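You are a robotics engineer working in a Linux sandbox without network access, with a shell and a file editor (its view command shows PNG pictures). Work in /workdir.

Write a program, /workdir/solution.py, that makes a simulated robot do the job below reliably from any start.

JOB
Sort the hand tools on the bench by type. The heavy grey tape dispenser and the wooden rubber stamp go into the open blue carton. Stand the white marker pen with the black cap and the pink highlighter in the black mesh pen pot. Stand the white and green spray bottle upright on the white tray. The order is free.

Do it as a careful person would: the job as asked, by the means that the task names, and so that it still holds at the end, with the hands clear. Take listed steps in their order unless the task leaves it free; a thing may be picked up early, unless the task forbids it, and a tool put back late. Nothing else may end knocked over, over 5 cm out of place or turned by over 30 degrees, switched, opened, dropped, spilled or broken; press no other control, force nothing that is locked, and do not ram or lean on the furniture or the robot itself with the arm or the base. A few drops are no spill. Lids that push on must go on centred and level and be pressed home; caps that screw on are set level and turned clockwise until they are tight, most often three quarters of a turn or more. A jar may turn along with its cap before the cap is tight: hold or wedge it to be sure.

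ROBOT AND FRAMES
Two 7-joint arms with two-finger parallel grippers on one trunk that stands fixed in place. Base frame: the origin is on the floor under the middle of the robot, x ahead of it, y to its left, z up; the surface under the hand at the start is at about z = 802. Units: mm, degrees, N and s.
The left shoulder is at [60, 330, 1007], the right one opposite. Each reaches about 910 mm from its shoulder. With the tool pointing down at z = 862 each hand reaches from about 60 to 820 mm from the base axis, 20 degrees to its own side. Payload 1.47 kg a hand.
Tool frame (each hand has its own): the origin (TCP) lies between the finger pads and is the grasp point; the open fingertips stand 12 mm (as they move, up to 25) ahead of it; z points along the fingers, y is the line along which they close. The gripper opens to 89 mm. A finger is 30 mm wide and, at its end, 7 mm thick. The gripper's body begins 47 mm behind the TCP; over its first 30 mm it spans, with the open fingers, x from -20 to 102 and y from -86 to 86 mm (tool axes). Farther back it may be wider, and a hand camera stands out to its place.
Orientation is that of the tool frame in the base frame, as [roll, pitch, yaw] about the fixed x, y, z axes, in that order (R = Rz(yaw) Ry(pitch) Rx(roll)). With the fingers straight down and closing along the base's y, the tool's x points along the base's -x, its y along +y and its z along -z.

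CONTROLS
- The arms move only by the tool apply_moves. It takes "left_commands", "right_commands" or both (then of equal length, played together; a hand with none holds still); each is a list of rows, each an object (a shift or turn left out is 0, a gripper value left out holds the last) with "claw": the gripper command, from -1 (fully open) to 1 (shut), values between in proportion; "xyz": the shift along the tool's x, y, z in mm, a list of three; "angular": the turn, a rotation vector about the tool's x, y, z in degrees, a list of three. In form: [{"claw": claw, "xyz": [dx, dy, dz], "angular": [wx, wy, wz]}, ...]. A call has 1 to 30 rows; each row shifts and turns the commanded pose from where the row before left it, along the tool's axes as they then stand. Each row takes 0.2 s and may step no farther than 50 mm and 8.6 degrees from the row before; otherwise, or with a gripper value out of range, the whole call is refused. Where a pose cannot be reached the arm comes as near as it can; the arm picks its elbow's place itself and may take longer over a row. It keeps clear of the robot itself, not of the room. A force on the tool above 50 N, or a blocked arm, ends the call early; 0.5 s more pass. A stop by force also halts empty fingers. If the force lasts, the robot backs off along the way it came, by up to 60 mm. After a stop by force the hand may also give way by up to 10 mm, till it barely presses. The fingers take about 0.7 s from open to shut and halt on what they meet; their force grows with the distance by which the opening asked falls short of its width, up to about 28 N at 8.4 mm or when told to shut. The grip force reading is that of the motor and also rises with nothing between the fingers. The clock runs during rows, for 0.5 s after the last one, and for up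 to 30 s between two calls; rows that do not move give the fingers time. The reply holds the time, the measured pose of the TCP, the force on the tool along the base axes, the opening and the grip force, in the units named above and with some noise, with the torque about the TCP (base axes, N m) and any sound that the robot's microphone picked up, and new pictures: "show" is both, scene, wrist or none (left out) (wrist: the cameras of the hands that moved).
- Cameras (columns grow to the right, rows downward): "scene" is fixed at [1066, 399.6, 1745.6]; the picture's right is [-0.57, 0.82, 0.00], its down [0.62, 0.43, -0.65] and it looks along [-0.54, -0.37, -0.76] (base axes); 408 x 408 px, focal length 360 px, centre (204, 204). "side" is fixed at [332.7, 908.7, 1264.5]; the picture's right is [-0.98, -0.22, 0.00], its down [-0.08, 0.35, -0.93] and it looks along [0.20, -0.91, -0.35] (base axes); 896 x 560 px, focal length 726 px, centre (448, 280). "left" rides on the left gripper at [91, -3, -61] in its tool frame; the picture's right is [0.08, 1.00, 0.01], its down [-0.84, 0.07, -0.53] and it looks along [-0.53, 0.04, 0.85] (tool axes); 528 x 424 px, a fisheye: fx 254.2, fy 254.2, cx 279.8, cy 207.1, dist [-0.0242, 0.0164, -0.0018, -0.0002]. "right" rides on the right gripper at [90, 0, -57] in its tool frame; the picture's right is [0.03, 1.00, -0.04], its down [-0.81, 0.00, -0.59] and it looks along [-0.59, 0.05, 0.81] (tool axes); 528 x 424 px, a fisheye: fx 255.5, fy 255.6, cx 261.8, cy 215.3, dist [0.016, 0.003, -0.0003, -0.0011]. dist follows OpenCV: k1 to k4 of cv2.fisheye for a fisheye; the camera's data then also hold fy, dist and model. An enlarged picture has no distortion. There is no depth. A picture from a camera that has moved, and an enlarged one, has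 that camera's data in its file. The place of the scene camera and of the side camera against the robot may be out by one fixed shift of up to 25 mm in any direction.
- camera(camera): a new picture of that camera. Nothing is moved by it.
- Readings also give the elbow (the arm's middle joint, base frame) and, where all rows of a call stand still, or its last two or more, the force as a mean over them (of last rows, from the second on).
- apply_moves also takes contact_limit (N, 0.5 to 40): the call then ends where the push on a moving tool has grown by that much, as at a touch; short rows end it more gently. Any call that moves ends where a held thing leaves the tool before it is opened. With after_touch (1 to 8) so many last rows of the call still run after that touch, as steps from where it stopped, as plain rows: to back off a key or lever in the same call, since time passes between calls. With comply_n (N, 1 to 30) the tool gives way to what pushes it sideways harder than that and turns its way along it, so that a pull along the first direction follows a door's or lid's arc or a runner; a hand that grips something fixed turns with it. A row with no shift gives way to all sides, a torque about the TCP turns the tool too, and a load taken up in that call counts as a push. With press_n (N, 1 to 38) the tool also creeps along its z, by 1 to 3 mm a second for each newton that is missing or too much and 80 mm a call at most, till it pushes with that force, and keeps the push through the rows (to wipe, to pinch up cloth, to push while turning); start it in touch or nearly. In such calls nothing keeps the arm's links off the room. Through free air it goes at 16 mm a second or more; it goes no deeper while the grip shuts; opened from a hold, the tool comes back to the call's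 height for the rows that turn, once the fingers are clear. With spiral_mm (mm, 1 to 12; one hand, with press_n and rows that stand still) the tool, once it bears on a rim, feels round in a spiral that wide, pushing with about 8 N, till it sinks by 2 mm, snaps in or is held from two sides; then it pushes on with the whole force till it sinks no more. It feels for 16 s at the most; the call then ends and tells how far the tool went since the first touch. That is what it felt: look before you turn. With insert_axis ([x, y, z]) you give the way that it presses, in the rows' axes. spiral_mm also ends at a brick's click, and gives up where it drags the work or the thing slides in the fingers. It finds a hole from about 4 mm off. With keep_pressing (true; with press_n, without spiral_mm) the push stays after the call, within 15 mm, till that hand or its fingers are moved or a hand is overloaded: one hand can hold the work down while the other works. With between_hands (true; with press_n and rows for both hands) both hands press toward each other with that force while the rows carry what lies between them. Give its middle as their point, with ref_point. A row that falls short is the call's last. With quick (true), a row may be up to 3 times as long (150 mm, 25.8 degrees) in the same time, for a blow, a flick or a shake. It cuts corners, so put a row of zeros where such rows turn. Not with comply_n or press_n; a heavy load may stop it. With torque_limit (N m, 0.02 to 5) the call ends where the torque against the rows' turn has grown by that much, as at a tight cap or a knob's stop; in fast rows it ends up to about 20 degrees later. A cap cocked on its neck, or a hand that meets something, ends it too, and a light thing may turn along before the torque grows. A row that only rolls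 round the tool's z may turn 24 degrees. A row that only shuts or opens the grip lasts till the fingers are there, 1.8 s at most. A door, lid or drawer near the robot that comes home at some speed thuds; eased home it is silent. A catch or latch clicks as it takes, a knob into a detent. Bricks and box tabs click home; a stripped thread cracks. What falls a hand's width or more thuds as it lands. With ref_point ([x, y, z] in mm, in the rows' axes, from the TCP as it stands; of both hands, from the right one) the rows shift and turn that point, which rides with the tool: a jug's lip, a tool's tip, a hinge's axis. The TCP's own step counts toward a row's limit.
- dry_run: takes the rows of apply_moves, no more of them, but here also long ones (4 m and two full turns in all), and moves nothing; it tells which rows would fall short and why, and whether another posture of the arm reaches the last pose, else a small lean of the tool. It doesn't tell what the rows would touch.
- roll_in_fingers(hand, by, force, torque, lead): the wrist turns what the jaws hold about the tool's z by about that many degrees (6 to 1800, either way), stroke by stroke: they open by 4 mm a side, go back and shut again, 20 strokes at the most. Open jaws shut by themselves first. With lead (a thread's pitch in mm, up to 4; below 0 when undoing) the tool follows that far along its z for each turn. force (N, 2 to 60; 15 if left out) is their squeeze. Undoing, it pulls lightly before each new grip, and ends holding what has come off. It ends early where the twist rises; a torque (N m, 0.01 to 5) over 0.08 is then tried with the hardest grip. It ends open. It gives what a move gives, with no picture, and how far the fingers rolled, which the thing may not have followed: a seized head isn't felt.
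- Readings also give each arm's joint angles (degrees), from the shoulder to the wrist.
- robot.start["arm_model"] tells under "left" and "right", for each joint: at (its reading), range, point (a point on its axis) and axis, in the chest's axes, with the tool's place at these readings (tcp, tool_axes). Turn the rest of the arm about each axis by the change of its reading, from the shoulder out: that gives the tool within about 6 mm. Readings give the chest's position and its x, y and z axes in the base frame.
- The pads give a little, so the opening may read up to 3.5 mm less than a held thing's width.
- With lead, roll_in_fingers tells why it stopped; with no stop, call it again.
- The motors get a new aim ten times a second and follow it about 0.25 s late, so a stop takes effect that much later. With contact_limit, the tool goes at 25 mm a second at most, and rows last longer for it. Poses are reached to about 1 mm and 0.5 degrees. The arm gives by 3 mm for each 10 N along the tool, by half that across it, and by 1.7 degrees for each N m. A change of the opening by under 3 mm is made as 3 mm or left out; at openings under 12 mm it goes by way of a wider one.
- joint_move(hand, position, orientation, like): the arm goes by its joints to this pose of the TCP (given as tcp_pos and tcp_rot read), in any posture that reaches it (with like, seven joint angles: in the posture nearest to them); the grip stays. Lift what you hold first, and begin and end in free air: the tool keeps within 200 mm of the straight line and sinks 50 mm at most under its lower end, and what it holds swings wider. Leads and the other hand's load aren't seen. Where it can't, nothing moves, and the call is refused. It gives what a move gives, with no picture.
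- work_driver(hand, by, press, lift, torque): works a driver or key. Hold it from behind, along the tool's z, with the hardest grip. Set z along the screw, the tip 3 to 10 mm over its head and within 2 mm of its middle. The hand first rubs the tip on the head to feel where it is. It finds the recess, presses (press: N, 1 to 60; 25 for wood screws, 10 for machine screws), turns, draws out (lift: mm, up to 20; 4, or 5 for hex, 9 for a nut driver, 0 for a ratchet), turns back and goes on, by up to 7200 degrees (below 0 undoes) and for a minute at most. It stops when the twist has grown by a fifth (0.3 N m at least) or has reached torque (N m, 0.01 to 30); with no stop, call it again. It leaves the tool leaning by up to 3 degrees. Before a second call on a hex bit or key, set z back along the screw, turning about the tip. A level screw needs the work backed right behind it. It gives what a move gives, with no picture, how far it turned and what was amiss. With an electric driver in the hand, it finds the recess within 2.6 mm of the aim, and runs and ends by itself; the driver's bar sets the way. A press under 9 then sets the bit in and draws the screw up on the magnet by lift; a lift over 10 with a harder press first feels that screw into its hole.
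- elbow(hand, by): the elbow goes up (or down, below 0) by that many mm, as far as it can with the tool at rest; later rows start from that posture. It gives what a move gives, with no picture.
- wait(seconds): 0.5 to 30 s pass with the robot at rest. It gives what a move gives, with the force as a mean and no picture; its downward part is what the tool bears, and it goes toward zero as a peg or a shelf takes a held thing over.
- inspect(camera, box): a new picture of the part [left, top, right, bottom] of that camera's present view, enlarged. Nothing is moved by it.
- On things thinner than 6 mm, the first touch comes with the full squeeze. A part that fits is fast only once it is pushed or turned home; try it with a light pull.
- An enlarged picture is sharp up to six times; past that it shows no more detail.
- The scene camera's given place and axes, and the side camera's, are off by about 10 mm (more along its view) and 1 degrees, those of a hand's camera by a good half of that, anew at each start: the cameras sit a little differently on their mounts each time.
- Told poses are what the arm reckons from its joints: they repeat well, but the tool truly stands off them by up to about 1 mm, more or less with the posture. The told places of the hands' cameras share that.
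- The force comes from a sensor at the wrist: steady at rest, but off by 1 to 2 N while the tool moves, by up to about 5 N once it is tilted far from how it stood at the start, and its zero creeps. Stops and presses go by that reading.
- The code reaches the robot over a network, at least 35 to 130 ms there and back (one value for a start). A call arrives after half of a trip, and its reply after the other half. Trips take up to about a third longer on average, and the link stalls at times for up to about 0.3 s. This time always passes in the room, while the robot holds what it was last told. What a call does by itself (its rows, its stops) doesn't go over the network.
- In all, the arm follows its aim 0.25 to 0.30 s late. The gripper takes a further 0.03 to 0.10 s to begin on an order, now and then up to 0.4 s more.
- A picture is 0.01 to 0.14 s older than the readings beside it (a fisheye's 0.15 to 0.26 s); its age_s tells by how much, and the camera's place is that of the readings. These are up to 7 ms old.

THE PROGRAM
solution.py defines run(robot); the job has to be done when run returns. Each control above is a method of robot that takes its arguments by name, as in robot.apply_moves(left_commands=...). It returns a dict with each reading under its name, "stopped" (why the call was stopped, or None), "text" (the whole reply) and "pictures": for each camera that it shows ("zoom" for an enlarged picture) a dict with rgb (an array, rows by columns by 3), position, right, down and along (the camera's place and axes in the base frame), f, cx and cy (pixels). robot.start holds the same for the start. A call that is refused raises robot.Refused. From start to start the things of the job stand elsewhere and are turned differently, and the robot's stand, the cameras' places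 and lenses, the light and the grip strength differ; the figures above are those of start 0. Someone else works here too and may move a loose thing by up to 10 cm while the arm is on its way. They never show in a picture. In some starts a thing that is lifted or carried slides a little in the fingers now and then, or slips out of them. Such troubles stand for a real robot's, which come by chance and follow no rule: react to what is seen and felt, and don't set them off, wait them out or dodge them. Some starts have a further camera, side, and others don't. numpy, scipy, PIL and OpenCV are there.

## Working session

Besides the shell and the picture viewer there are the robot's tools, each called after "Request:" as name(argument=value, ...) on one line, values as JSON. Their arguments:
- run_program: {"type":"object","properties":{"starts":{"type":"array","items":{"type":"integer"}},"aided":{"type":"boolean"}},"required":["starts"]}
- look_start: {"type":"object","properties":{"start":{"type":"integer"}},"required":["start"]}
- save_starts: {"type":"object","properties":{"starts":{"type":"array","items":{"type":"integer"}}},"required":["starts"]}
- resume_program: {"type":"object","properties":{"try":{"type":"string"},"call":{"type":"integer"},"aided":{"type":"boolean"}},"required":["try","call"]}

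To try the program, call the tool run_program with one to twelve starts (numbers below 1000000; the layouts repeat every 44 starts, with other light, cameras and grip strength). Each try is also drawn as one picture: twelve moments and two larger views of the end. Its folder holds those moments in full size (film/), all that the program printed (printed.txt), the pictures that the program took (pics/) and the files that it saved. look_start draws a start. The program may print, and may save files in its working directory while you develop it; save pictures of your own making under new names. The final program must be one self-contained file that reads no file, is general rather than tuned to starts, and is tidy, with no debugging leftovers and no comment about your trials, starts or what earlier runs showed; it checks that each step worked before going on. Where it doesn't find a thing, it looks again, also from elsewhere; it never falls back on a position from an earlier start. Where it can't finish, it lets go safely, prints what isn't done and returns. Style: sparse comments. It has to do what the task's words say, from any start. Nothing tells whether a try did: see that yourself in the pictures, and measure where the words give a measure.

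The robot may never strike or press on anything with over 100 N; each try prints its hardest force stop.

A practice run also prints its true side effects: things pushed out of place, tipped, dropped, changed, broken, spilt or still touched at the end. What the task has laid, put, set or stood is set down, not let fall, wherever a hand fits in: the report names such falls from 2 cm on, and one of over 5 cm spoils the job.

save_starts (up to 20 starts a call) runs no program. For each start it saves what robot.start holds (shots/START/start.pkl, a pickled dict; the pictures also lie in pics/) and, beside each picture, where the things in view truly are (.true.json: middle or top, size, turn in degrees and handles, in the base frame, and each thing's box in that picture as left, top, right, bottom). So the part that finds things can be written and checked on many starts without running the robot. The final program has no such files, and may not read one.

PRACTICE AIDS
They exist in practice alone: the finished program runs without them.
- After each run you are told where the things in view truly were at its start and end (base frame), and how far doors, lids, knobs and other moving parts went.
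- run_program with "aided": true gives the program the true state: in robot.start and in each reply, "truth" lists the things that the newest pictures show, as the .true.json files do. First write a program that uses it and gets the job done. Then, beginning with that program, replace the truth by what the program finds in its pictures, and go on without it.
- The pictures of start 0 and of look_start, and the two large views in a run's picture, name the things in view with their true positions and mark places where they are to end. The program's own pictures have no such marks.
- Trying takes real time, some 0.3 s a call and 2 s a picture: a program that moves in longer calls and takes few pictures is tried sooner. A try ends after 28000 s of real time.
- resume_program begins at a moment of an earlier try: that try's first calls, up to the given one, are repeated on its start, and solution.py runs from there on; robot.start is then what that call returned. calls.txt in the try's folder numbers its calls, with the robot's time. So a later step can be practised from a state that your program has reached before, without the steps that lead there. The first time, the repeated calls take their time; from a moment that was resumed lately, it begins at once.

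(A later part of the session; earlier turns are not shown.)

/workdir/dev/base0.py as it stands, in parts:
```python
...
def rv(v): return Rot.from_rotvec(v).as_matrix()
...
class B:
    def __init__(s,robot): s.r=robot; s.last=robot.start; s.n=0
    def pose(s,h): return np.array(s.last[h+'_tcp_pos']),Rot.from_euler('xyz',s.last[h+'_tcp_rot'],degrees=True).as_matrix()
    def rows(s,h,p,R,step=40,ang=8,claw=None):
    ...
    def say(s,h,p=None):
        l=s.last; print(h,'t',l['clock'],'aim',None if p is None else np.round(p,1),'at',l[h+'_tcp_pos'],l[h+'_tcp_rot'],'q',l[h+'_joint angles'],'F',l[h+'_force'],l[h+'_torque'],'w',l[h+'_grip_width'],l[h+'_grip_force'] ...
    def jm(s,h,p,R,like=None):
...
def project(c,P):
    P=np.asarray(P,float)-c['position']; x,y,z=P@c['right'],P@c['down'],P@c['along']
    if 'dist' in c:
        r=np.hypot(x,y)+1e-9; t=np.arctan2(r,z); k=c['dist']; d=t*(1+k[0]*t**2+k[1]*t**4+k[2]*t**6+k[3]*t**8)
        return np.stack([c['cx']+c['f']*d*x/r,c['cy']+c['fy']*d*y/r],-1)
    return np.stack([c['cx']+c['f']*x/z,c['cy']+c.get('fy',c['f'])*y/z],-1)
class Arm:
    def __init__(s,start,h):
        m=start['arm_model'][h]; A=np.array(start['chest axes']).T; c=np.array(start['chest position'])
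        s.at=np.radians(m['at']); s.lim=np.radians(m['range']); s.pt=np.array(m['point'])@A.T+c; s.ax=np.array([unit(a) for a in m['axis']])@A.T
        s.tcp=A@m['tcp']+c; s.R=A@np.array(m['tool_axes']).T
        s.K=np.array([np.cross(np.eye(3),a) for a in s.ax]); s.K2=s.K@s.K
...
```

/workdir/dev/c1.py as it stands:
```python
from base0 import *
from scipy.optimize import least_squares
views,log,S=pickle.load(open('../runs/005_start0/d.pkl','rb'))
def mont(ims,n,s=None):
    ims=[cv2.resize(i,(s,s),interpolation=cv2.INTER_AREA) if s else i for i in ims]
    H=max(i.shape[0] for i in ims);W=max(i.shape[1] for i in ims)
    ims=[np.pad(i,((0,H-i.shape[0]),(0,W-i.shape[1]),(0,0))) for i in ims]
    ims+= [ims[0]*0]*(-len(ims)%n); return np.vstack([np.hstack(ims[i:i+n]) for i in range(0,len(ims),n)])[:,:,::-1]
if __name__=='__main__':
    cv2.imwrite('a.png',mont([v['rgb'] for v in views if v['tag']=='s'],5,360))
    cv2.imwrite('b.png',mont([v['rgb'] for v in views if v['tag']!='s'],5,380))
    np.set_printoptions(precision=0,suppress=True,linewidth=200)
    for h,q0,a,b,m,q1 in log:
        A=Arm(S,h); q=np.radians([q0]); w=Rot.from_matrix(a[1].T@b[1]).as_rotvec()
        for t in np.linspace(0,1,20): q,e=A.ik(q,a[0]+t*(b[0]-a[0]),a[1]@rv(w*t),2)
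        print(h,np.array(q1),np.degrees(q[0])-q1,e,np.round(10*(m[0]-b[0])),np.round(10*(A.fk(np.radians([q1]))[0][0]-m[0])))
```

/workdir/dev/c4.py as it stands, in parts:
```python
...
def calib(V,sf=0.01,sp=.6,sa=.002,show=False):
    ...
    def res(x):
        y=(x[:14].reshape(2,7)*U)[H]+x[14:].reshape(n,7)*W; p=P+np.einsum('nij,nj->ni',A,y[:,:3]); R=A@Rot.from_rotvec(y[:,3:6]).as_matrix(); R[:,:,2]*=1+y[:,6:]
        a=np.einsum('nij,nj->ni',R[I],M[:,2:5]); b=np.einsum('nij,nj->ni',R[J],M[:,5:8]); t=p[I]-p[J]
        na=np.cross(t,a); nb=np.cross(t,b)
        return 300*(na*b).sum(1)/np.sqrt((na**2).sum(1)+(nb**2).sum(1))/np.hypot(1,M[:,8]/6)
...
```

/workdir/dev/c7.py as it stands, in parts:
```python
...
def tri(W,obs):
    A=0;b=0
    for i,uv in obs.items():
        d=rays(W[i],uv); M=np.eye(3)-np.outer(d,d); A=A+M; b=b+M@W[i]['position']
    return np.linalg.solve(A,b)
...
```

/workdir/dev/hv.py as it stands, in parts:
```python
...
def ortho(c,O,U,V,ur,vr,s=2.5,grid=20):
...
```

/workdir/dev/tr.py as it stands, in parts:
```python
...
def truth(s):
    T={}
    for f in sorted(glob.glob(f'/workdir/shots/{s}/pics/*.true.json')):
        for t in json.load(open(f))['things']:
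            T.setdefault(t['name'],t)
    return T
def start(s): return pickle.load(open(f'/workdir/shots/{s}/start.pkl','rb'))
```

View /workdir/dev/a.png

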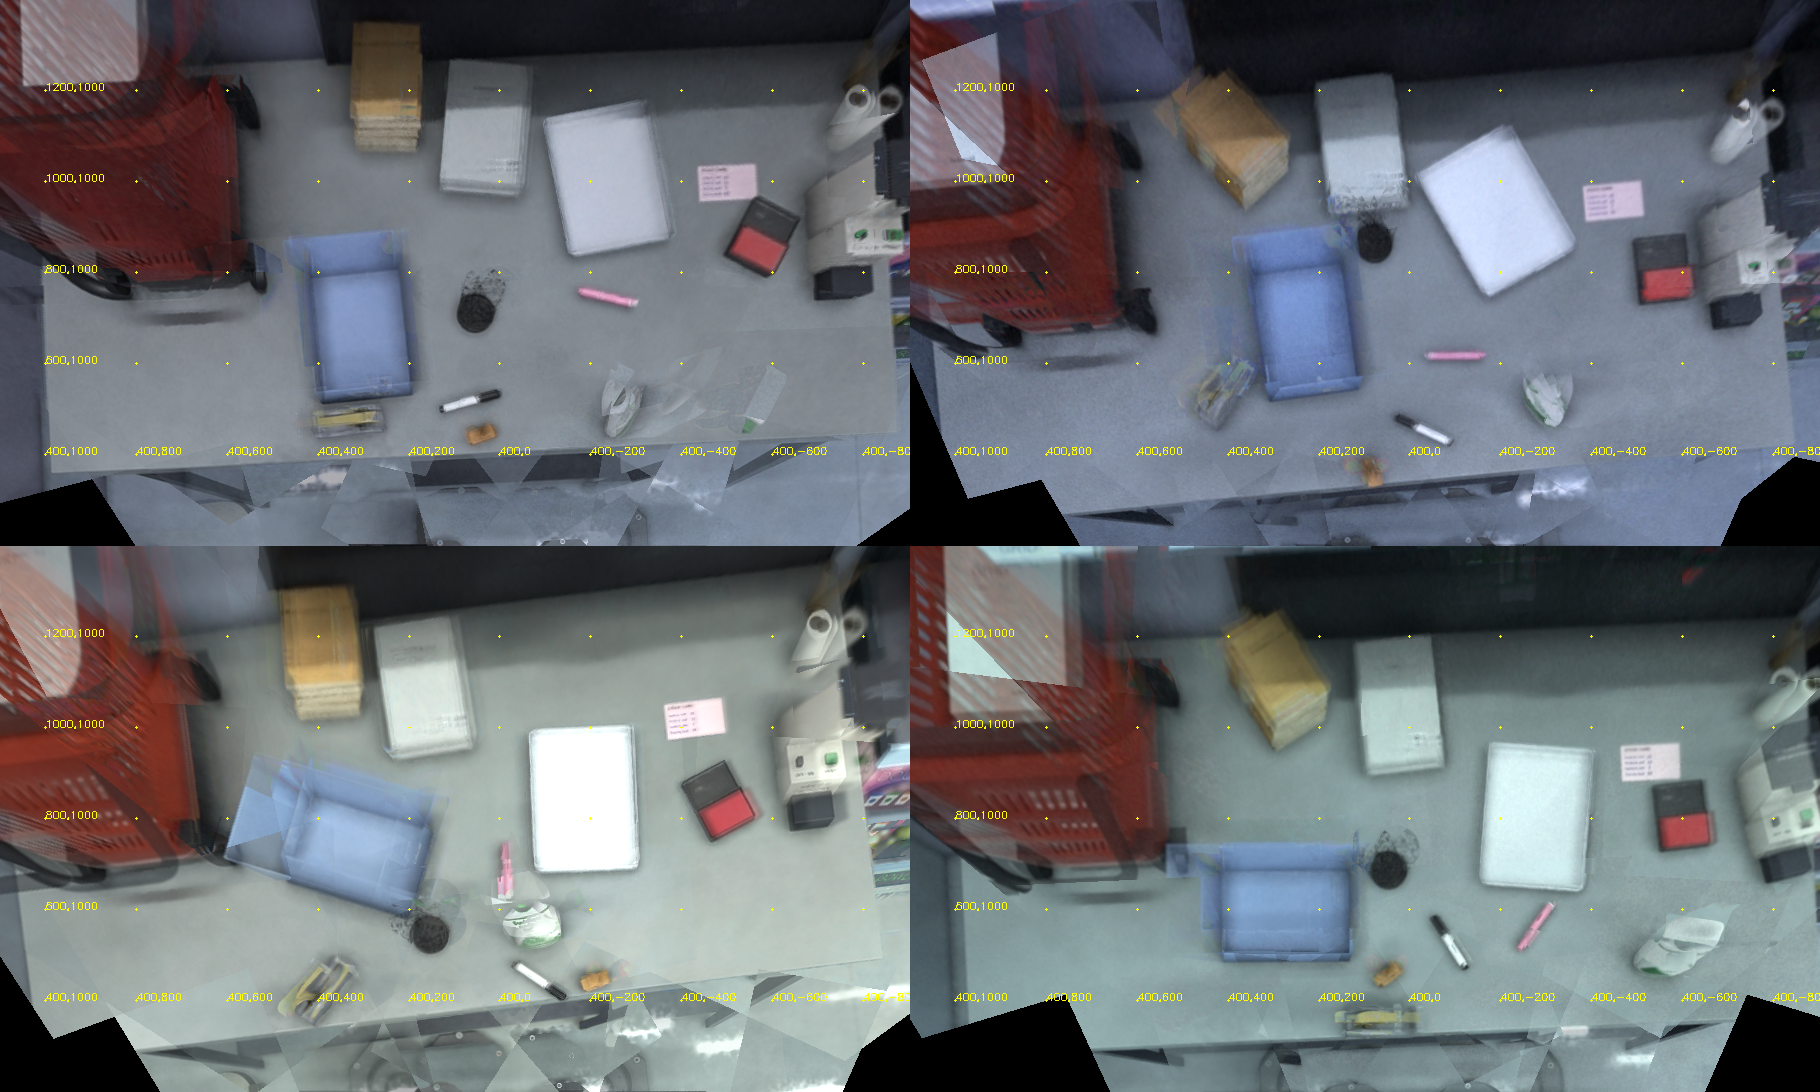

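```bash
cd /workdir/dev; cat > c8.py <<'E'
from c4 import *; from hv import ortho; from tr import *
pts={'tape dispenser':{'strip':[(-30,0,62),(-10,0,66)],'roll':[(40,0,69)]},'rubber stamp':{'wood':[(0,0,62),(0,0,12)]},'highlighter':{'pink':[(0,0,9),(35,0,9)]},'marker pen':{'cap':[(43,0,9)],'barrel':[(-40,0,9)]},
'display carton':{'bluein':[(0,0,100)],'bluelow':[(0,0,5)]},'weighing tray':{'tray':[(0,0,0)]},'spray bottle':{'collar':[(0,0,218)],'head':[(0,0,258)],'body':[(0,0,125)]},'pen pot':{'pot':[(0,0,3)]}}
D={}
for s in range(60):
    S=start(s);T=truth(s); z0=T['pen pot']['foot_top_z'][0]
    for h in('left','right'):
        c=S['pictures'][h]; g=np.stack(np.meshgrid(np.arange(430,900,15),np.arange(-400,500,15),[z0]),-1).reshape(-1,3); u=project(c,g).astype(int); u=u[(u[:,0]>60)&(u[:,0]<470)&(u[:,1]>0)&(u[:,1]<260)]
        if len(u)<50: continue
        im=np.log(cv2.GaussianBlur(c['rgb'].astype('f4'),(0,0),.7)+8); im-=np.median(im[u[:,1],u[:,0]],0); F=np.dstack([im.mean(2),im[...,0]-im[...,1],im[...,2]-im[...,1]])
        for n in pts:
            t=T[n]; o=np.array(t.get('centre',t.get('top'))); o[2]=z0; R=rv([0,0,np.radians(t['yaw'])])
            for k,P in pts[n].items():
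                for p in P:
                    x,y=project(c,o+R@p).astype(int)
                    if 70<x<460 and 10<y<245 or 215<x<320 and 10<y<350:
                        w=F[y-4:y+5,x-4:x+5].reshape(-1,3); key=np.hypot(w[:,1],w[:,2]) if k in('strip','roll','wood','pink','collar') else -w[:,0] if k=='cap' else w[:,0] if k in('barrel','head') else np.random.rand(81)
                        D.setdefault(k,[]).append(np.median(w[np.argsort(-key)[:14]],0))
for k,v in D.items(): print(k,len(v),*np.percentile(v,[2,15,50,85,98],axis=0).T)
W=pickle.load(open('w24.pkl','rb')); R=rv([0,0,.045]); o=np.array([586,641,795.]); ims=[]
for i in (3,4): ims.append(ortho(W[i],o+[0,0,360],-R[:,1],-R[:,0],(-220,240),(-560,60),1.1,40))
ims.append(ortho(W[4],o+[0,0,35],-R[:,1],-R[:,0],(-220,240),(-560,60),1.1,40))
V=pickle.load(open('v5.pkl','rb')); t=truth(0)['weighing tray']; R=rv([0,0,np.radians(t['yaw'])])
tv=[v for v in V if v['tag']=='weighing tray'][:1]+[V[3]]
ims.append(np.vstack([ortho(v,np.array([705,-339,817.]),R[:,0],R[:,1],(-170,170),(-130,130),1.35,20) for v in tv]))
cv2.imwrite('a.png',mont(ims,4))
E
python3 c8.py
```

```text
strip 129 [-0.19 -0.1  -0.01  0.05  0.11] [0.07 0.09 0.11 0.12 0.14] [-0.49 -0.43 -0.39 -0.33 -0.29]
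roll 69 [-0.41 -0.06  0.18  0.29  0.35] [0.08 0.09 0.1  0.12 0.14] [-0.44 -0.4  -0.35 -0.3  -0.25]
wood 220 [-0.83 -0.64 -0.33 -0.13  0.  ] [0.26 0.29 0.32 0.36 0.39] [-0.59 -0.51 -0.44 -0.38 -0.33]
pink 199 [-0.01  0.1   0.2   0.28  0.35] [0.32 0.37 0.4  0.43 0.47] [0.05 0.09 0.12 0.16 0.2 ]
cap 108 [-1.4  -1.26 -1.11 -0.96 -0.85] [-0.02 -0.    0.01  0.03  0.05] [-0.02 -0.    0.02  0.04  0.06]
barrel 107 [0.24 0.35 0.48 0.54 0.6 ] [0.01 0.02 0.03 0.04 0.05] [-0.06 -0.04 -0.02 -0.01  0.  ]
bluein 46 [-0.29 -0.24 -0.14  0.    0.12] [-0.14 -0.12 -0.1  -0.07 -0.06] [0.16 0.18 0.22 0.25 0.27]
bluelow 54 [-0.2  -0.08  0.03  0.08  0.16] [-0.13 -0.11 -0.1  -0.07 -0.06] [0.15 0.17 0.2  0.23 0.26]
tray 34 [0.32 0.4  0.45 0.52 0.57] [0.   0.01 0.02 0.02 0.03] [-0.02 -0.01  0.01  0.02  0.03]
body 42 [-0.1   0.1   0.23  0.34  0.42] [0.01 0.02 0.03 0.03 0.04] [-0.05 -0.03 -0.01 -0.    0.01]
pot 48 [-1.35 -1.27 -1.16 -1.08 -0.99] [-0.02  0.03  0.05  0.07  0.08] [-0.08 -0.02 -0.    0.02  0.04]
collar 14 [-1.5  -1.28 -1.06 -0.7  -0.04] [-0.79 -0.74 -0.66 -0.52  0.02] [-0.7  -0.64 -0.58 -0.46 -0.02]
head 9 [0.15 0.27 0.51 0.58 0.67] [0.02 0.02 0.03 0.04 0.04] [-0.06 -0.04 -0.02 -0.01 -0.01]
```

View /workdir/dev/a.png

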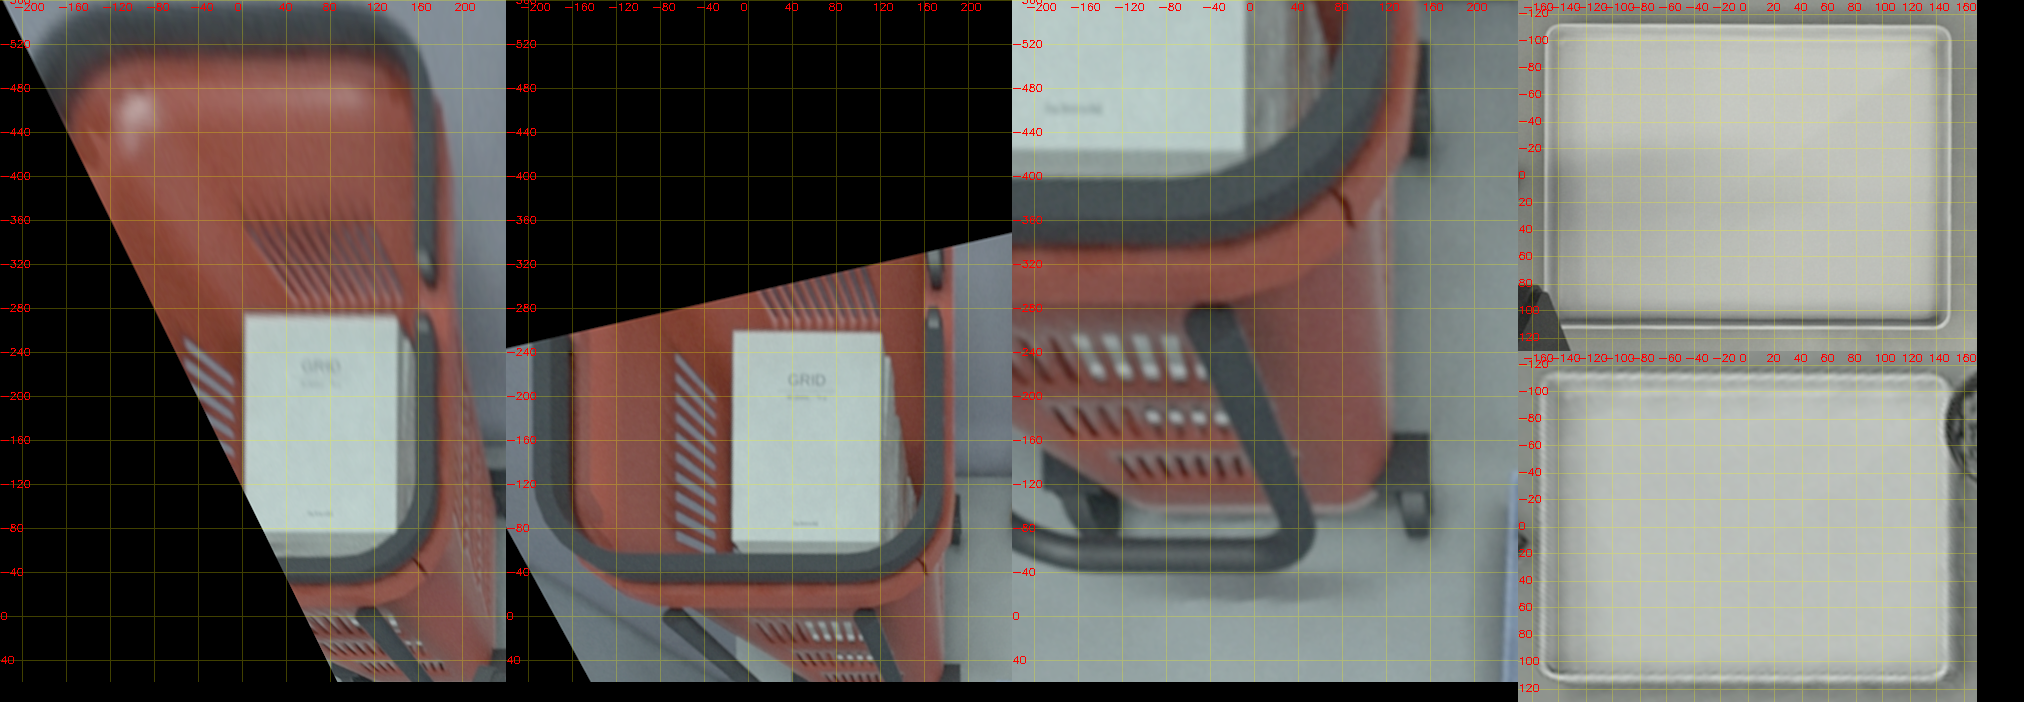

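```bash
mkdir -p /workdir/dev/src; cd /workdir/dev/src; cat > a_geometry.py <<'E'
"""Sort the bench: dispenser and stamp into the carton, pens into the pot, bottle onto the tray.

Poses are 4 x 4 matrices, or stacks of them, in the base frame; units are mm, degrees and N.
"""
from dataclasses import dataclass, field
from itertools import combinations, product

import cv2
import numpy as np
from numpy.linalg import inv, norm
from scipy.spatial import ConvexHull
from scipy.spatial.transform import Rotation

X, Y, Z = np.eye(3)


# ---------------------------------------------------------------- geometry

def unit(v):
    return v / (norm(v, axis=-1, keepdims=True) + 1e-12)


def ramp(x, zero, one):
    return np.clip((x - zero) / (one - zero), 0, 1)


def grid(*axes):
    return [a.ravel() for a in np.meshgrid(*axes, indexing="ij")]


def pose(rotation=np.eye(3), position=(0, 0, 0)):
    position = np.asarray(position, float)
    frame = np.zeros(np.broadcast_shapes(rotation.shape[:-2], position.shape[:-1]) + (4, 4))
    frame[..., :3, :3], frame[..., :3, 3], frame[..., 3, 3] = rotation, position, 1
    return frame


def shift(x=0, y=0, z=0):
    return pose(position=np.stack(np.broadcast_arrays(x, y, z), -1))


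def rotate(vector):
    vector = np.asarray(vector, float)
    matrices = Rotation.from_rotvec(vector.reshape(-1, 3), degrees=True).as_matrix()
    return pose(matrices.reshape(vector.shape + (3,)))


def turn(axis, angle):
    return rotate(np.asarray(angle)[..., None] * axis)


def rotation_vector(frame):
    vectors = Rotation.from_matrix(frame[..., :3, :3].reshape(-1, 3, 3)).as_rotvec(degrees=True)
    return vectors.reshape(frame.shape[:-2] + (3,))


def origin(frame):
    return frame[..., :3, 3]


def carry(frame, points):
    return points @ frame[..., :3, :3].swapaxes(-1, -2) + frame[..., None, :3, 3]


def apart(a, b):
    """Distance and angle between poses."""
    return norm(origin(a) - origin(b), axis=-1), norm(rotation_vector(inv(a) @ b), axis=-1)


def blend(a, b, share, turned=None):
    share = np.asarray(share, float)[..., None]
    turned = share if turned is None else np.asarray(turned, float)[..., None]
    rotation = (a @ rotate(rotation_vector(inv(a) @ b) * turned))[..., :3, :3]
    return pose(rotation, origin(a) + share * (origin(b) - origin(a)))


def heading(v):
    return np.degrees(np.arctan2(v[..., 1], v[..., 0]))


def tool_pose(position, azimuth, tilt):
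    """The fingers lean from straight down toward the azimuth, with the camera on that side."""
    return pose(position=position) @ turn(Z, azimuth) @ turn(Y, -tilt) @ turn(X, 180)


def lattice(xs, ys, zs):
    return np.stack(grid(xs, ys, zs), -1).astype(float)


def oval(a, b, z, count=16):
    angle = np.arange(count) * 2 * np.pi / count
    return np.stack([a * np.cos(angle), b * np.sin(angle), np.full(count, z)], -1)


def loft(*rings):
    return np.vstack([oval(*ring) for ring in rings])


def rod(x0, x1, radius):
    return loft((radius, radius, x0), (radius, radius, x1))[:, [2, 0, 1]]


def wheel(x, z, radius, half):
    return loft((radius, radius, -half, 20), (radius, radius, half, 20))[:, [0, 2, 1]] + [x, 0, z]


def slab(half, *outline):
    return np.array([(x, y, z) for x, z in outline for y in (-half, half)], float)


def rounded(a, b, radius, z):
    corner = oval(radius, radius, z, 16)[1::2]
    return corner + np.sign(corner) * [a - radius, b - radius, 0]


def border(a, b, z):
    along = np.array([-0.8, 0, 0.8])
    return np.vstack([lattice(a * along, (-b, b), z), lattice((-a, a), b * along, z)])


class Block:
    """An upright box, possibly with round corners or hollow, for keeping distances."""

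    def __init__(self, xs, ys, zs, radius=0, wall=0):
        spans = np.array([xs, ys, zs], float)
        self.centre, self.half = spans.mean(1), abs(spans[:, 1] - spans[:, 0]) / 2
        self.corners, self.radius, self.wall = lattice(xs, ys, zs), radius, wall

    def distance(self, points):
        x, y, z = (abs(points - self.centre) - self.half + [self.radius, self.radius, 0]).T
        flat = np.hypot(x.clip(0), y.clip(0)) + np.maximum(x, y).clip(None, 0) - self.radius
        if self.wall:
            flat = abs(flat + self.wall / 2) - self.wall / 2
        return np.hypot(flat.clip(0), z.clip(0)) + np.maximum(flat, z).clip(None, 0)

    def balls(self, largest=14):
        """Rows of x, y, z and radius that fill the box."""
        radius = min(self.half.min(), largest)
        inner = self.half - radius
        counts = np.ceil(2 * inner / max(1.7 * radius, 9) - 0.25).astype(int) + 1
        centres = lattice(*[np.linspace(-h, h, n) if n > 1 else 0 for h, n in zip(inner, counts)])
        return np.c_[centres + self.centre, np.full(len(centres), radius)]


class Part:
    """A convex piece of one colour, with samples along its edges."""

    def __init__(self, colour, points, spacing=5):
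        hull = ConvexHull(points)
        self.colour, self.corners = colour, points[hull.vertices]
        self.planes = np.unique(hull.equations.round(5), axis=0)
        samples = []
        for face, neighbours in enumerate(hull.neighbors):
            for k, other in enumerate(neighbours):
                normals = hull.equations[[face, other], :3]
                if face < other and normals[0] @ normals[1] < 0.9999:
                    a, b = points[np.delete(hull.simplices[face], k)]
                    n = max(1, round(norm(b - a) / spacing))
                    samples += [(a + (b - a) * (i + 0.5) / n, (b - a) / n, *normals) for i in range(n)]
        self.samples = np.array(samples).swapaxes(0, 1)

    def outline(self, eye):
        """Points of the silhouette, their outward normals and the lengths they stand for."""
        points, steps, first, second = self.samples
        sight = unit(points - eye)
        keep = ((first * sight).sum(1) < 0) != ((second * sight).sum(1) < 0)
        across = np.cross(steps[keep], sight[keep])
        outward = np.sign((across * (points[keep] - self.corners.mean(0))).sum(1))
        return points[keep], unit(across) * outward[:, None], norm(across, axis=1)

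    def crossing(self, eye, points):
        """The share of the way from the eye to each point at which the ray enters; inf if never."""
        height = self.planes[:, :3] @ eye + self.planes[:, 3]
        rate = (points - eye) @ self.planes[:, :3].T + 1e-9
        share = -height / rate
        enter = np.where(rate < 0, share, 0).max(1)
        leave = np.where(rate > 0, share, np.inf).min(1)
        return np.where(enter < leave, enter, np.inf)


E
cat > b_shapes.py <<'E'
# ---------------------------------------------------------------- the things

@dataclass
class Grip:
    """Where to hold a thing: across `axis` if it is round, else closing along `axis`."""
    point: tuple
    axis: np.ndarray
    width: float
    depths: tuple
    tilts: tuple
    round: bool = False
    cost: float = 0


@dataclass(eq=False)
class Thing:
    """Probes are (colour, points); a leading '-' asks for any other colour."""
    name: str
    parts: list
    probes: list
    blocks: list
    step: float = 5
    grips: tuple = ()
    rests: list = field(default_factory=lambda: [np.eye(4)])
    floor: float = 0
    opaque: bool = True
    pose: np.ndarray = None

    def __post_init__(self):
        self.corners = np.vstack([piece.corners for piece in self.parts or self.blocks])
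        self.middle = (self.corners.min(0) + self.corners.max(0)) / 2
        self.radius = norm(self.corners - self.middle, axis=1).max()

    def centre(self, frame=None):
        return carry(self.pose if frame is None else frame, self.middle[None])[..., 0, :]

    def foot(self, frame=None):
        frame = self.pose if frame is None else frame
        return (frame[..., 2, :3] @ self.corners.T).min(-1) + frame[..., 2, 3]

    def resting(self, frame, level):
        return shift(z=level - self.foot(frame)) @ frame

    def balls(self):
        return np.vstack([block.balls() for block in self.blocks])

    def moved(self, before):
        return norm(carry(self.pose, self.corners) - carry(before, self.corners), axis=1).max()


def pen(name, half, radius, bands, probes):
    grips = [Grip((end * (half - 19), 0, 0), X, 2 * radius, (radius - 1,), (0, 40), round=True) for end in (-1, 1)]
    return Thing(name, [Part(colour, rod(a, b, radius), 4) for colour, a, b in bands], probes,
                 [Block((-half, half), (-radius, radius), (-radius, radius))], 5, grips)


def catalogue():
    dispenser = Thing(
        "tape dispenser",
        [Part("tape", wheel(26.5, 39.5, 32.5, 9.5)), Part("dark", wheel(26.5, 39.5, 16, 22)),
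         Part("tape", slab(9.5, (20, 71.3), (-66, 56), (-66, 55.5))),
         Part(None, slab(29, (-75, 0), (75, 0), (72, 28), (-75, 32))),
         Part(None, slab(28, (-75, 0), (-50, 0), (-50, 35), (-62, 54), (-74, 54))),
         *[Part(None, slab(5.5, (-30, 30), (72, 28), (35, 52)) + [0, y, 0]) for y in (-23, 23)]],
        [("tape", lattice((26, 42, 10), 0, 62)), ("tape", np.array([(-15, 0, 65), (-35, 0, 61), (-57, 0, 57)])),
         ("dark", lattice(24, (-16, 16), 52)), ("-tape", lattice((-50, -20, 30), (-22, 22), 64)),
         ("-tape", lattice((-78, 72), 0, 60))],
        [Block((-75, 75), (-29, 29), (0, 45)), Block((-75, -55), (-29, 29), (40, 60)),
         Block((-2, 56), (-22, 22), (40, 60)), Block((-20, 44), (-10, 10), (52, 72))],
        grips=[Grip((0, 0, 30), Y, 58, (20, 14), (0, 35))],
        rests=[np.eye(4), turn(X, 90), turn(X, -90)])
    stamp = Thing(
        "rubber stamp",
        [Part("wood", np.vstack([rounded(31, 15.5, 3, 4), rounded(30.5, 15, 3, 18.5)]), 4),
         Part("wood", loft((8.5, 8.5, 18), (7, 7, 36)), 4),
         Part("wood", loft((7, 7, 35), (13, 13, 50), (15.7, 15.7, 60), (13.8, 13.8, 70), (8, 8, 75), (1, 1, 78)), 4)],
        [("wood", lattice(0, 0, (62, 70, 50, 35))), ("wood", lattice((-24, 24), (-7, 7), 15)),
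         ("-wood", oval(27, 27, 66, 8)), ("-wood", border(42, 27, 16))],
        [Block((-31, 31), (-16, 16), (0, 19)), Block((-16, 16), (-16, 16), (19, 78), 16)],
        grips=[Grip((0, 0, 60), Z, 31, (22,), (0, 50), round=True)],
        rests=[np.eye(4), turn(X, 90), turn(Y, 110)])
    bottle = Thing(
        "spray bottle",
        [Part("pale", loft((47, 24, 0), (53, 29, 8), (53, 29, 105), (47, 28, 120), (35, 23, 140)), 8),
         Part("pale", loft((35, 23, 139), (25, 20.5, 160), (15, 15, 183)), 6),
         Part("pale", loft((14, 14, 182), (14, 14, 210))),
         Part("green", loft((16.5, 16.5, 209), (16.5, 16.5, 227))), Part("green", loft((11, 11, 226), (11, 11, 240))),
         Part("pale", slab(12.5, (-46, 249), (-46, 269), (22, 269), (32, 262), (40, 232), (34, 227), (16, 239))),
         Part("green", lattice((-58, -46), (-8, 8), (252, 268)), 4),
         Part("green", slab(7, (-42, 248), (-32, 246), (-39, 202), (-46, 202), (-47, 222)))],
        [("green", lattice((0, -8), 0, 218)), ("green", lattice(-52, 0, 260)), ("green", lattice(-42, 0, (210, 228))),
         ("white", lattice((-32, -5, 22), 0, 264)), ("pale", lattice((-30, 0, 30), 0, 125)),
         ("-green", lattice((-80, 60), 0, (220, 260)))],
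        [Block((-53, 53), (-29, 29), (0, 130), 25), Block((-35, 35), (-24, 24), (130, 180), 20),
         Block((-17, 17), (-17, 17), (180, 228), 17), Block((-58, 40), (-13, 13), (230, 270)),
         Block((-47, -33), (-7, 7), (202, 240))],
        grips=[Grip((0, 0, 253), Y, 26, (16, 10), (0, 90))],
        rests=[np.eye(4), turn(X, 90), turn(X, -90)])
    highlighter = pen(
        "highlighter", 61, 8.2, [("white", -61, -53), ("pink", -53, 61)],
        [("pink", lattice((0, -15, -32, -47), 0, 2)), ("pink", lattice((28, 42, 55), 0, 2)),
         ("pale", lattice(-58, 0, 2)), ("-pink", lattice((-40, 0, 40), (-19, 19), 2)),
         ("-pink", lattice((-63, 70), 0, 2))])
    marker = pen(
        "marker pen", 67.5, 8.7, [("dark", -67.5, -59.5), ("white", -59.5, 19), ("dark", 19, 67.5)],
        [("dark", lattice((43, 26, 60), 0, 0)), ("white", lattice((-52, -40, -3, 12), 0, 3)),
         ("-dark", lattice((30, 55), (-20, 20), 4)), ("-white", lattice((-64, 25), 0, 0))])
    carton = Thing(
        "carton",
        [Part("blue", lattice(xs, ys, zs), 10) for xs, ys, zs in (
            ((-100, -98), (-140, 140), (0, 110)), ((98, 100), (-140, 140), (0, 110)),
            ((-100, 100), (-140, -138), (0, 110)), ((-100, 100), (138, 140), (0, 110)),
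            ((-100, 100), (-140, 140), (0, 1)))],
        [("blue", border(88, 128, 105)), ("blue", border(88, 128, 10)), ("-blue", border(116, 156, 112))],
        [Block((-100, 100), (-140, 140), (0, 110), wall=3)], 12, floor=2)
    pot = Thing(
        "pen pot",
        [Part("dark", loft((40, 40, 92, 32), (40, 40, 98, 32))), Part("dark", loft((40, 40, 0, 32), (40, 40, 6, 32)))],
        [("dark", np.vstack([[(0, 0, 3)], oval(30, 30, 3, 6)])), ("dark", oval(37, 37, 94, 12)),
         ("-dark", oval(51, 51, 98, 8)), ("-dark", oval(54, 54, 0, 8))],
        [Block((-40, 40), (-40, 40), (0, 98), 40, wall=4)], floor=3, opaque=False)
    tray = Thing(
        "tray",
        [Part("white", np.vstack([rounded(147, 110, 12, 0), rounded(150, 113, 14, 15)]), 10)],
        [("white", lattice((0, -70, 70), (0, -50, 50), 5)), ("white", border(130, 93, 10)),
         ("-white", border(166, 129, 10))],
        [Block((-150, 150), (-113, 113), (0, 16), 14, wall=7)], 12, floor=3, opaque=False)
    rail = np.array([0, -200, 200, -400, 400, -580, 580])
    shelf = Thing(
        "shelf", [],
        [("blue", lattice(0, rail, 322)), ("blue", lattice(0, rail, 600)),
         ("-blue", lattice(0, rail, (275, 375))), ("-blue", lattice(0, (-660, 660), 322)),
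         ("dark", lattice(320, rail[:5], 0)), ("-dark", lattice(255, rail[:5], 0))],
        [Block((-15, 400), (-640, 640), (295, 900)), Block((10, 400), (-130, 130), (195, 300)),
         Block((270, 400), (-700, 1300), (0, 900)), Block((-310, 300), (-700, -430), (0, 130))], 12)
    basket = Thing(
        "basket", [],
        [("red", lattice((-165, 0, 165), (-110, 110), 50)), ("red", lattice((-215, 0, 215), (-155, 155), 310)),
         ("-red", lattice((-170, 0, 170), -160, 40)), ("-red", lattice((-200, 0, 200), -215, 330)),
         ("-red", lattice(-225, (-90, 0, 90), 35)), ("-red", lattice(-290, (-130, 0, 130), 340))],
        [Block((-275, 275), (-203, 203), (170, 385), 70), Block((-240, 240), (-180, 180), (0, 170)),
         Block((-325, -250), (-115, 115), (150, 350))], 16)
    return shelf, basket, carton, tray, pot, bottle, dispenser, stamp, highlighter, marker


BENCH_HEIGHT = 800
BENCH_FROM_SHELF = Block((-595, 280), (-620, 1250), (-1000, 1000))


E
cat > c_vision.py <<'E'
# ---------------------------------------------------------------- vision

# Memberships by log lightness, log red/green and log blue/green, all relative to the bench.
COLOURS = {
    "dark": lambda light, r, b: ramp(light, -0.45, -0.8) * ramp(np.hypot(r, b), 0.35, 0.2),
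    "white": lambda light, r, b: ramp(light, 0.05, 0.28) * ramp(np.hypot(r, b), 0.16, 0.09),
    "pale": lambda light, r, b: ramp(light, -0.6, 0.1) * ramp(np.hypot(r, b), 0.2, 0.1),
    "pink": lambda light, r, b: ramp(r, 0.15, 0.28) * ramp(r, 0.75, 0.6) * ramp(b, -0.06, 0.02),
    "wood": lambda light, r, b: ramp(b, -0.15, -0.25) * ramp(r + 0.5 * b, -0.03, 0.04) * ramp(r, 0.65, 0.5),
    "tape": lambda light, r, b: ramp(b, -0.13, -0.24) * ramp(r + 0.5 * b, 0.04, -0.02) * ramp(r, -0.03, 0.03),
    "green": lambda light, r, b: ramp(r, -0.12, -0.35) * ramp(b, -0.1, -0.3),
    "blue": lambda light, r, b: ramp(b - r, 0.11, 0.2) * ramp(r, 0.05, 0) * ramp(b, 0.03, 0.08),
    "red": lambda light, r, b: ramp(r, 0.4, 0.6),
}
ON_SURFACE = (30, 30, 1, 0.01, 0.01, 20)
ANY_HEIGHT = (30, 30, 15, 0.01, 0.01, 20)


class View:
    """An undistorted picture, with the robot's own body masked out."""

    def __init__(self, picture, hand, blocks, balls):
        self.rgb, self.hand, self.blocks, self.balls = picture["rgb"], hand, blocks, balls
        self.focal, self.middle = picture["f"], np.array([picture["cx"], picture["cy"]]) - 0.5
        self.told = camera_pose(picture)
        self.logs = np.log(cv2.GaussianBlur(self.rgb.astype(np.float32), (0, 0), 0.7) + 8)
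        self.mount(np.eye(4))

    def mount(self, correction):
        self.frame = self.told @ correction
        self.eye, self.inward = origin(self.frame), inv(self.frame)
        self.clear = np.zeros(self.rgb.shape[:2], np.uint8)
        self.clear[2:-2, 2:-2] = 1
        outlines = list(self.blocks)
        for *centre, radius in self.balls:
            sight = unit(centre - self.eye)
            side = unit(np.cross(sight, self.frame[:3, 1]))
            outlines.append(centre + oval(radius, radius, 0, 10) @ [side, np.cross(sight, side), sight])
        for corners in outlines:
            corners = corners[carry(self.inward, corners)[:, 2] > 8]
            if len(corners) > 2:
                hull = cv2.convexHull(self.project(corners).clip(-20000, 20000).astype(np.int32))
                cv2.fillConvexPoly(self.clear, hull, 0)

    def balance(self, grey):
        red, green, blue = cv2.split(self.logs - grey.astype(np.float32))
        self.tones = cv2.merge([(red + green + blue) / 3, red - green, blue - green])
        self.maps = {}

    def colour(self, name):
        if name not in self.maps:
            self.maps[name] = COLOURS[name](*cv2.split(self.tones))
        return self.maps[name]

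    def project(self, points):
        local = points @ self.inward[:3, :3].T + self.inward[:3, 3]
        return local[..., :2] * (self.focal / np.maximum(local[..., 2:], 1e-3)) + self.middle

    def pixels(self, points):
        """Flat pixel indices of points, and whether each is in plain view."""
        height, width = self.clear.shape
        spot = (self.project(points) + 0.5).clip(0, (width - 1, height - 1)).astype(np.int32)
        index = spot[..., 1] * width + spot[..., 0]
        return index, self.clear.ravel()[index] > 0


def camera_pose(picture):
    axes = np.array([picture["right"], picture["down"], picture["along"]]).T
    return pose(Rotation.from_matrix(axes).as_matrix(), picture["position"])


def bench_grey(views, points):
    """The commonest colour at these points."""
    logs = np.vstack([view.logs.reshape(-1, 3)[index[seen]] for view in views for index, seen in [view.pixels(points)]])
    grey = np.median(logs, 0)
    for _ in range(8):
        light = (logs - grey).mean(1, keepdims=True)
        weight = np.exp(-(light[:, 0] / 0.25) ** 2 - (norm(logs - grey - light, axis=1) / 0.05) ** 2)
        grey = weight @ logs / weight.sum()
    return grey


def feature_matches(views):
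    """Rows of two view numbers, the two rays in camera axes and the feature's size."""
    sift = cv2.SIFT_create(nfeatures=1500, contrastThreshold=0.02, enable_precise_upscale=True)
    features, matches = {}, []
    for number, view in enumerate(views):
        grey = cv2.cvtColor(view.rgb, cv2.COLOR_RGB2GRAY)
        grey = cv2.convertScaleAbs(grey, alpha=min(2, 170 / max(np.percentile(grey, 90), 1)))
        spots, codes = sift.detectAndCompute(grey, cv2.erode(view.clear, np.ones((15, 15))))
        if len(spots) > 2:
            rays = np.c_[(np.array([s.pt for s in spots]) - view.middle) / view.focal, np.ones(len(spots))]
            features[number] = unit(rays), unit(np.sqrt(codes)), np.array([s.size for s in spots])
    for i, j in combinations(features, 2):
        (rays_i, codes_i, size_i), (rays_j, codes_j, size_j) = features[i], features[j]
        base = origin(views[i].told) - origin(views[j].told)
        if norm(base) < 30:
            continue
        planes = unit(np.cross(rays_i @ views[i].told[:3, :3].T, base))
        likeness = (codes_i @ codes_j.T) * (abs(planes @ views[j].told[:3, :3] @ rays_j.T) < 0.06)
        own, nearest = np.arange(len(rays_i)), np.argsort(-likeness, 1)[:, :2]
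        best, second = np.sqrt((2 - 2 * likeness[own[:, None], nearest]).clip(0)).T
        sure = (best < np.minimum(0.75 * second, 0.4)) & (likeness.argmax(0)[nearest[:, 0]] == own)
        matches += [(i, j, *rays_i[a], *rays_j[b], max(size_i[a], size_j[b]))
                    for a, b in zip(own[sure], nearest[sure, 0])]
    return np.unique(np.array(matches).reshape(-1, 9), axis=0)


def calibrate(views):
    """How each hand camera really sits on its mount, from features seen in several views."""
    matches = feature_matches(views)
    first, second = matches[:, :2].astype(int).T
    told = np.array([view.told for view in views])
    hands = [int(view.hand == "right") for view in views]
    spread = np.repeat([[3.5, 0.45]] * 2 + [[0.4, 0.06]] * len(views), 3, axis=1)

    def corrections(x):
        x = x.reshape(-1, 6) * spread
        return pose(position=x[:, :3]) @ rotate(x[:, 3:])

    def errors(x):
        frames = corrections(x)
        frames = told @ frames[hands] @ frames[2:]
        a = np.einsum("nij,nj->ni", frames[first, :3, :3], matches[:, 2:5])
        b = np.einsum("nij,nj->ni", frames[second, :3, :3], matches[:, 5:8])
        base = origin(frames)[first] - origin(frames)[second]
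        plane_a, plane_b = np.cross(base, a), np.cross(base, b)
        scale = np.hypot(norm(plane_a, axis=1), norm(plane_b, axis=1)) * np.hypot(1, matches[:, 8] / 6)
        return 300 * (plane_a * b).sum(1) / scale

    x, steps = np.zeros(spread.size), np.eye(spread.size)
    for tolerance in (4, 4, 2, 2, 1, 1, 0.5, 0.5, 0.3, 0.3, 0.3, 0.3):
        error = errors(x)
        slopes = np.array([(errors(x + 1e-3 * step) - error) / 1e-3 for step in steps])
        weight = 1 / (1 + (error / tolerance) ** 2) / max(tolerance, 0.4) ** 2
        x -= np.linalg.solve(slopes * weight @ slopes.T + steps, slopes @ (weight * error) + x)
    return dict(zip(("left", "right"), corrections(x)))


def colour_share(views, colour, points):
    """How much the points have a colour in the views that show them, and in how many those are."""
    total = count = 0
    for view in views:
        index, seen = view.pixels(points)
        total, count = total + view.colour(colour).ravel()[index] * seen, count + seen
    return total / np.maximum(count, 1), count


def probe_score(thing, frames, views):
    score = np.ones(len(frames))
    for colour, points in thing.probes:
        alive = np.flatnonzero(score > 0.12 * score.max(initial=0))
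        share, count = colour_share(views, colour.lstrip("-"), carry(frames[alive], points))
        share = np.where(count, 1 - share if colour[0] == "-" else share, 0.4)
        factor = np.zeros(len(frames))
        factor[alive] = 0.05 + 0.95 * share.mean(1)
        score *= factor
    return score ** (1 / len(thing.probes))


def guesses(thing, views, spots, rest, yaws):
    """Poses on the spots whose first probe point has the right colour."""
    colour, points = thing.probes[0]
    rest = thing.resting(rest, 0)
    key = carry(rest, points[:1])[0]
    share, _ = colour_share(views, colour, spots + key[2] * Z)
    spots = spots[share > max(0.15, 0.35 * share.max(initial=0))]
    frames = pose(position=spots)[:, None] @ turn(Z, yaws) @ shift(-key[0], -key[1]) @ rest
    return frames.reshape(-1, 4, 4)


def best_guesses(thing, frames, views, count):
    score, chosen = probe_score(thing, frames, views), []
    ends = carry(frames, np.array([thing.corners.min(0), thing.corners.max(0)]))
    least = max(0.25, 0.75 * score.max(initial=0))
    while len(chosen) < count and score.max(initial=0) >= least:
        best = score.argmax()
        chosen.append(frames[best])
        score[norm(ends - ends[best], axis=2).max(1) < 5 * thing.step] = 0
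    return chosen


def visible_outline(thing, frame, view, others):
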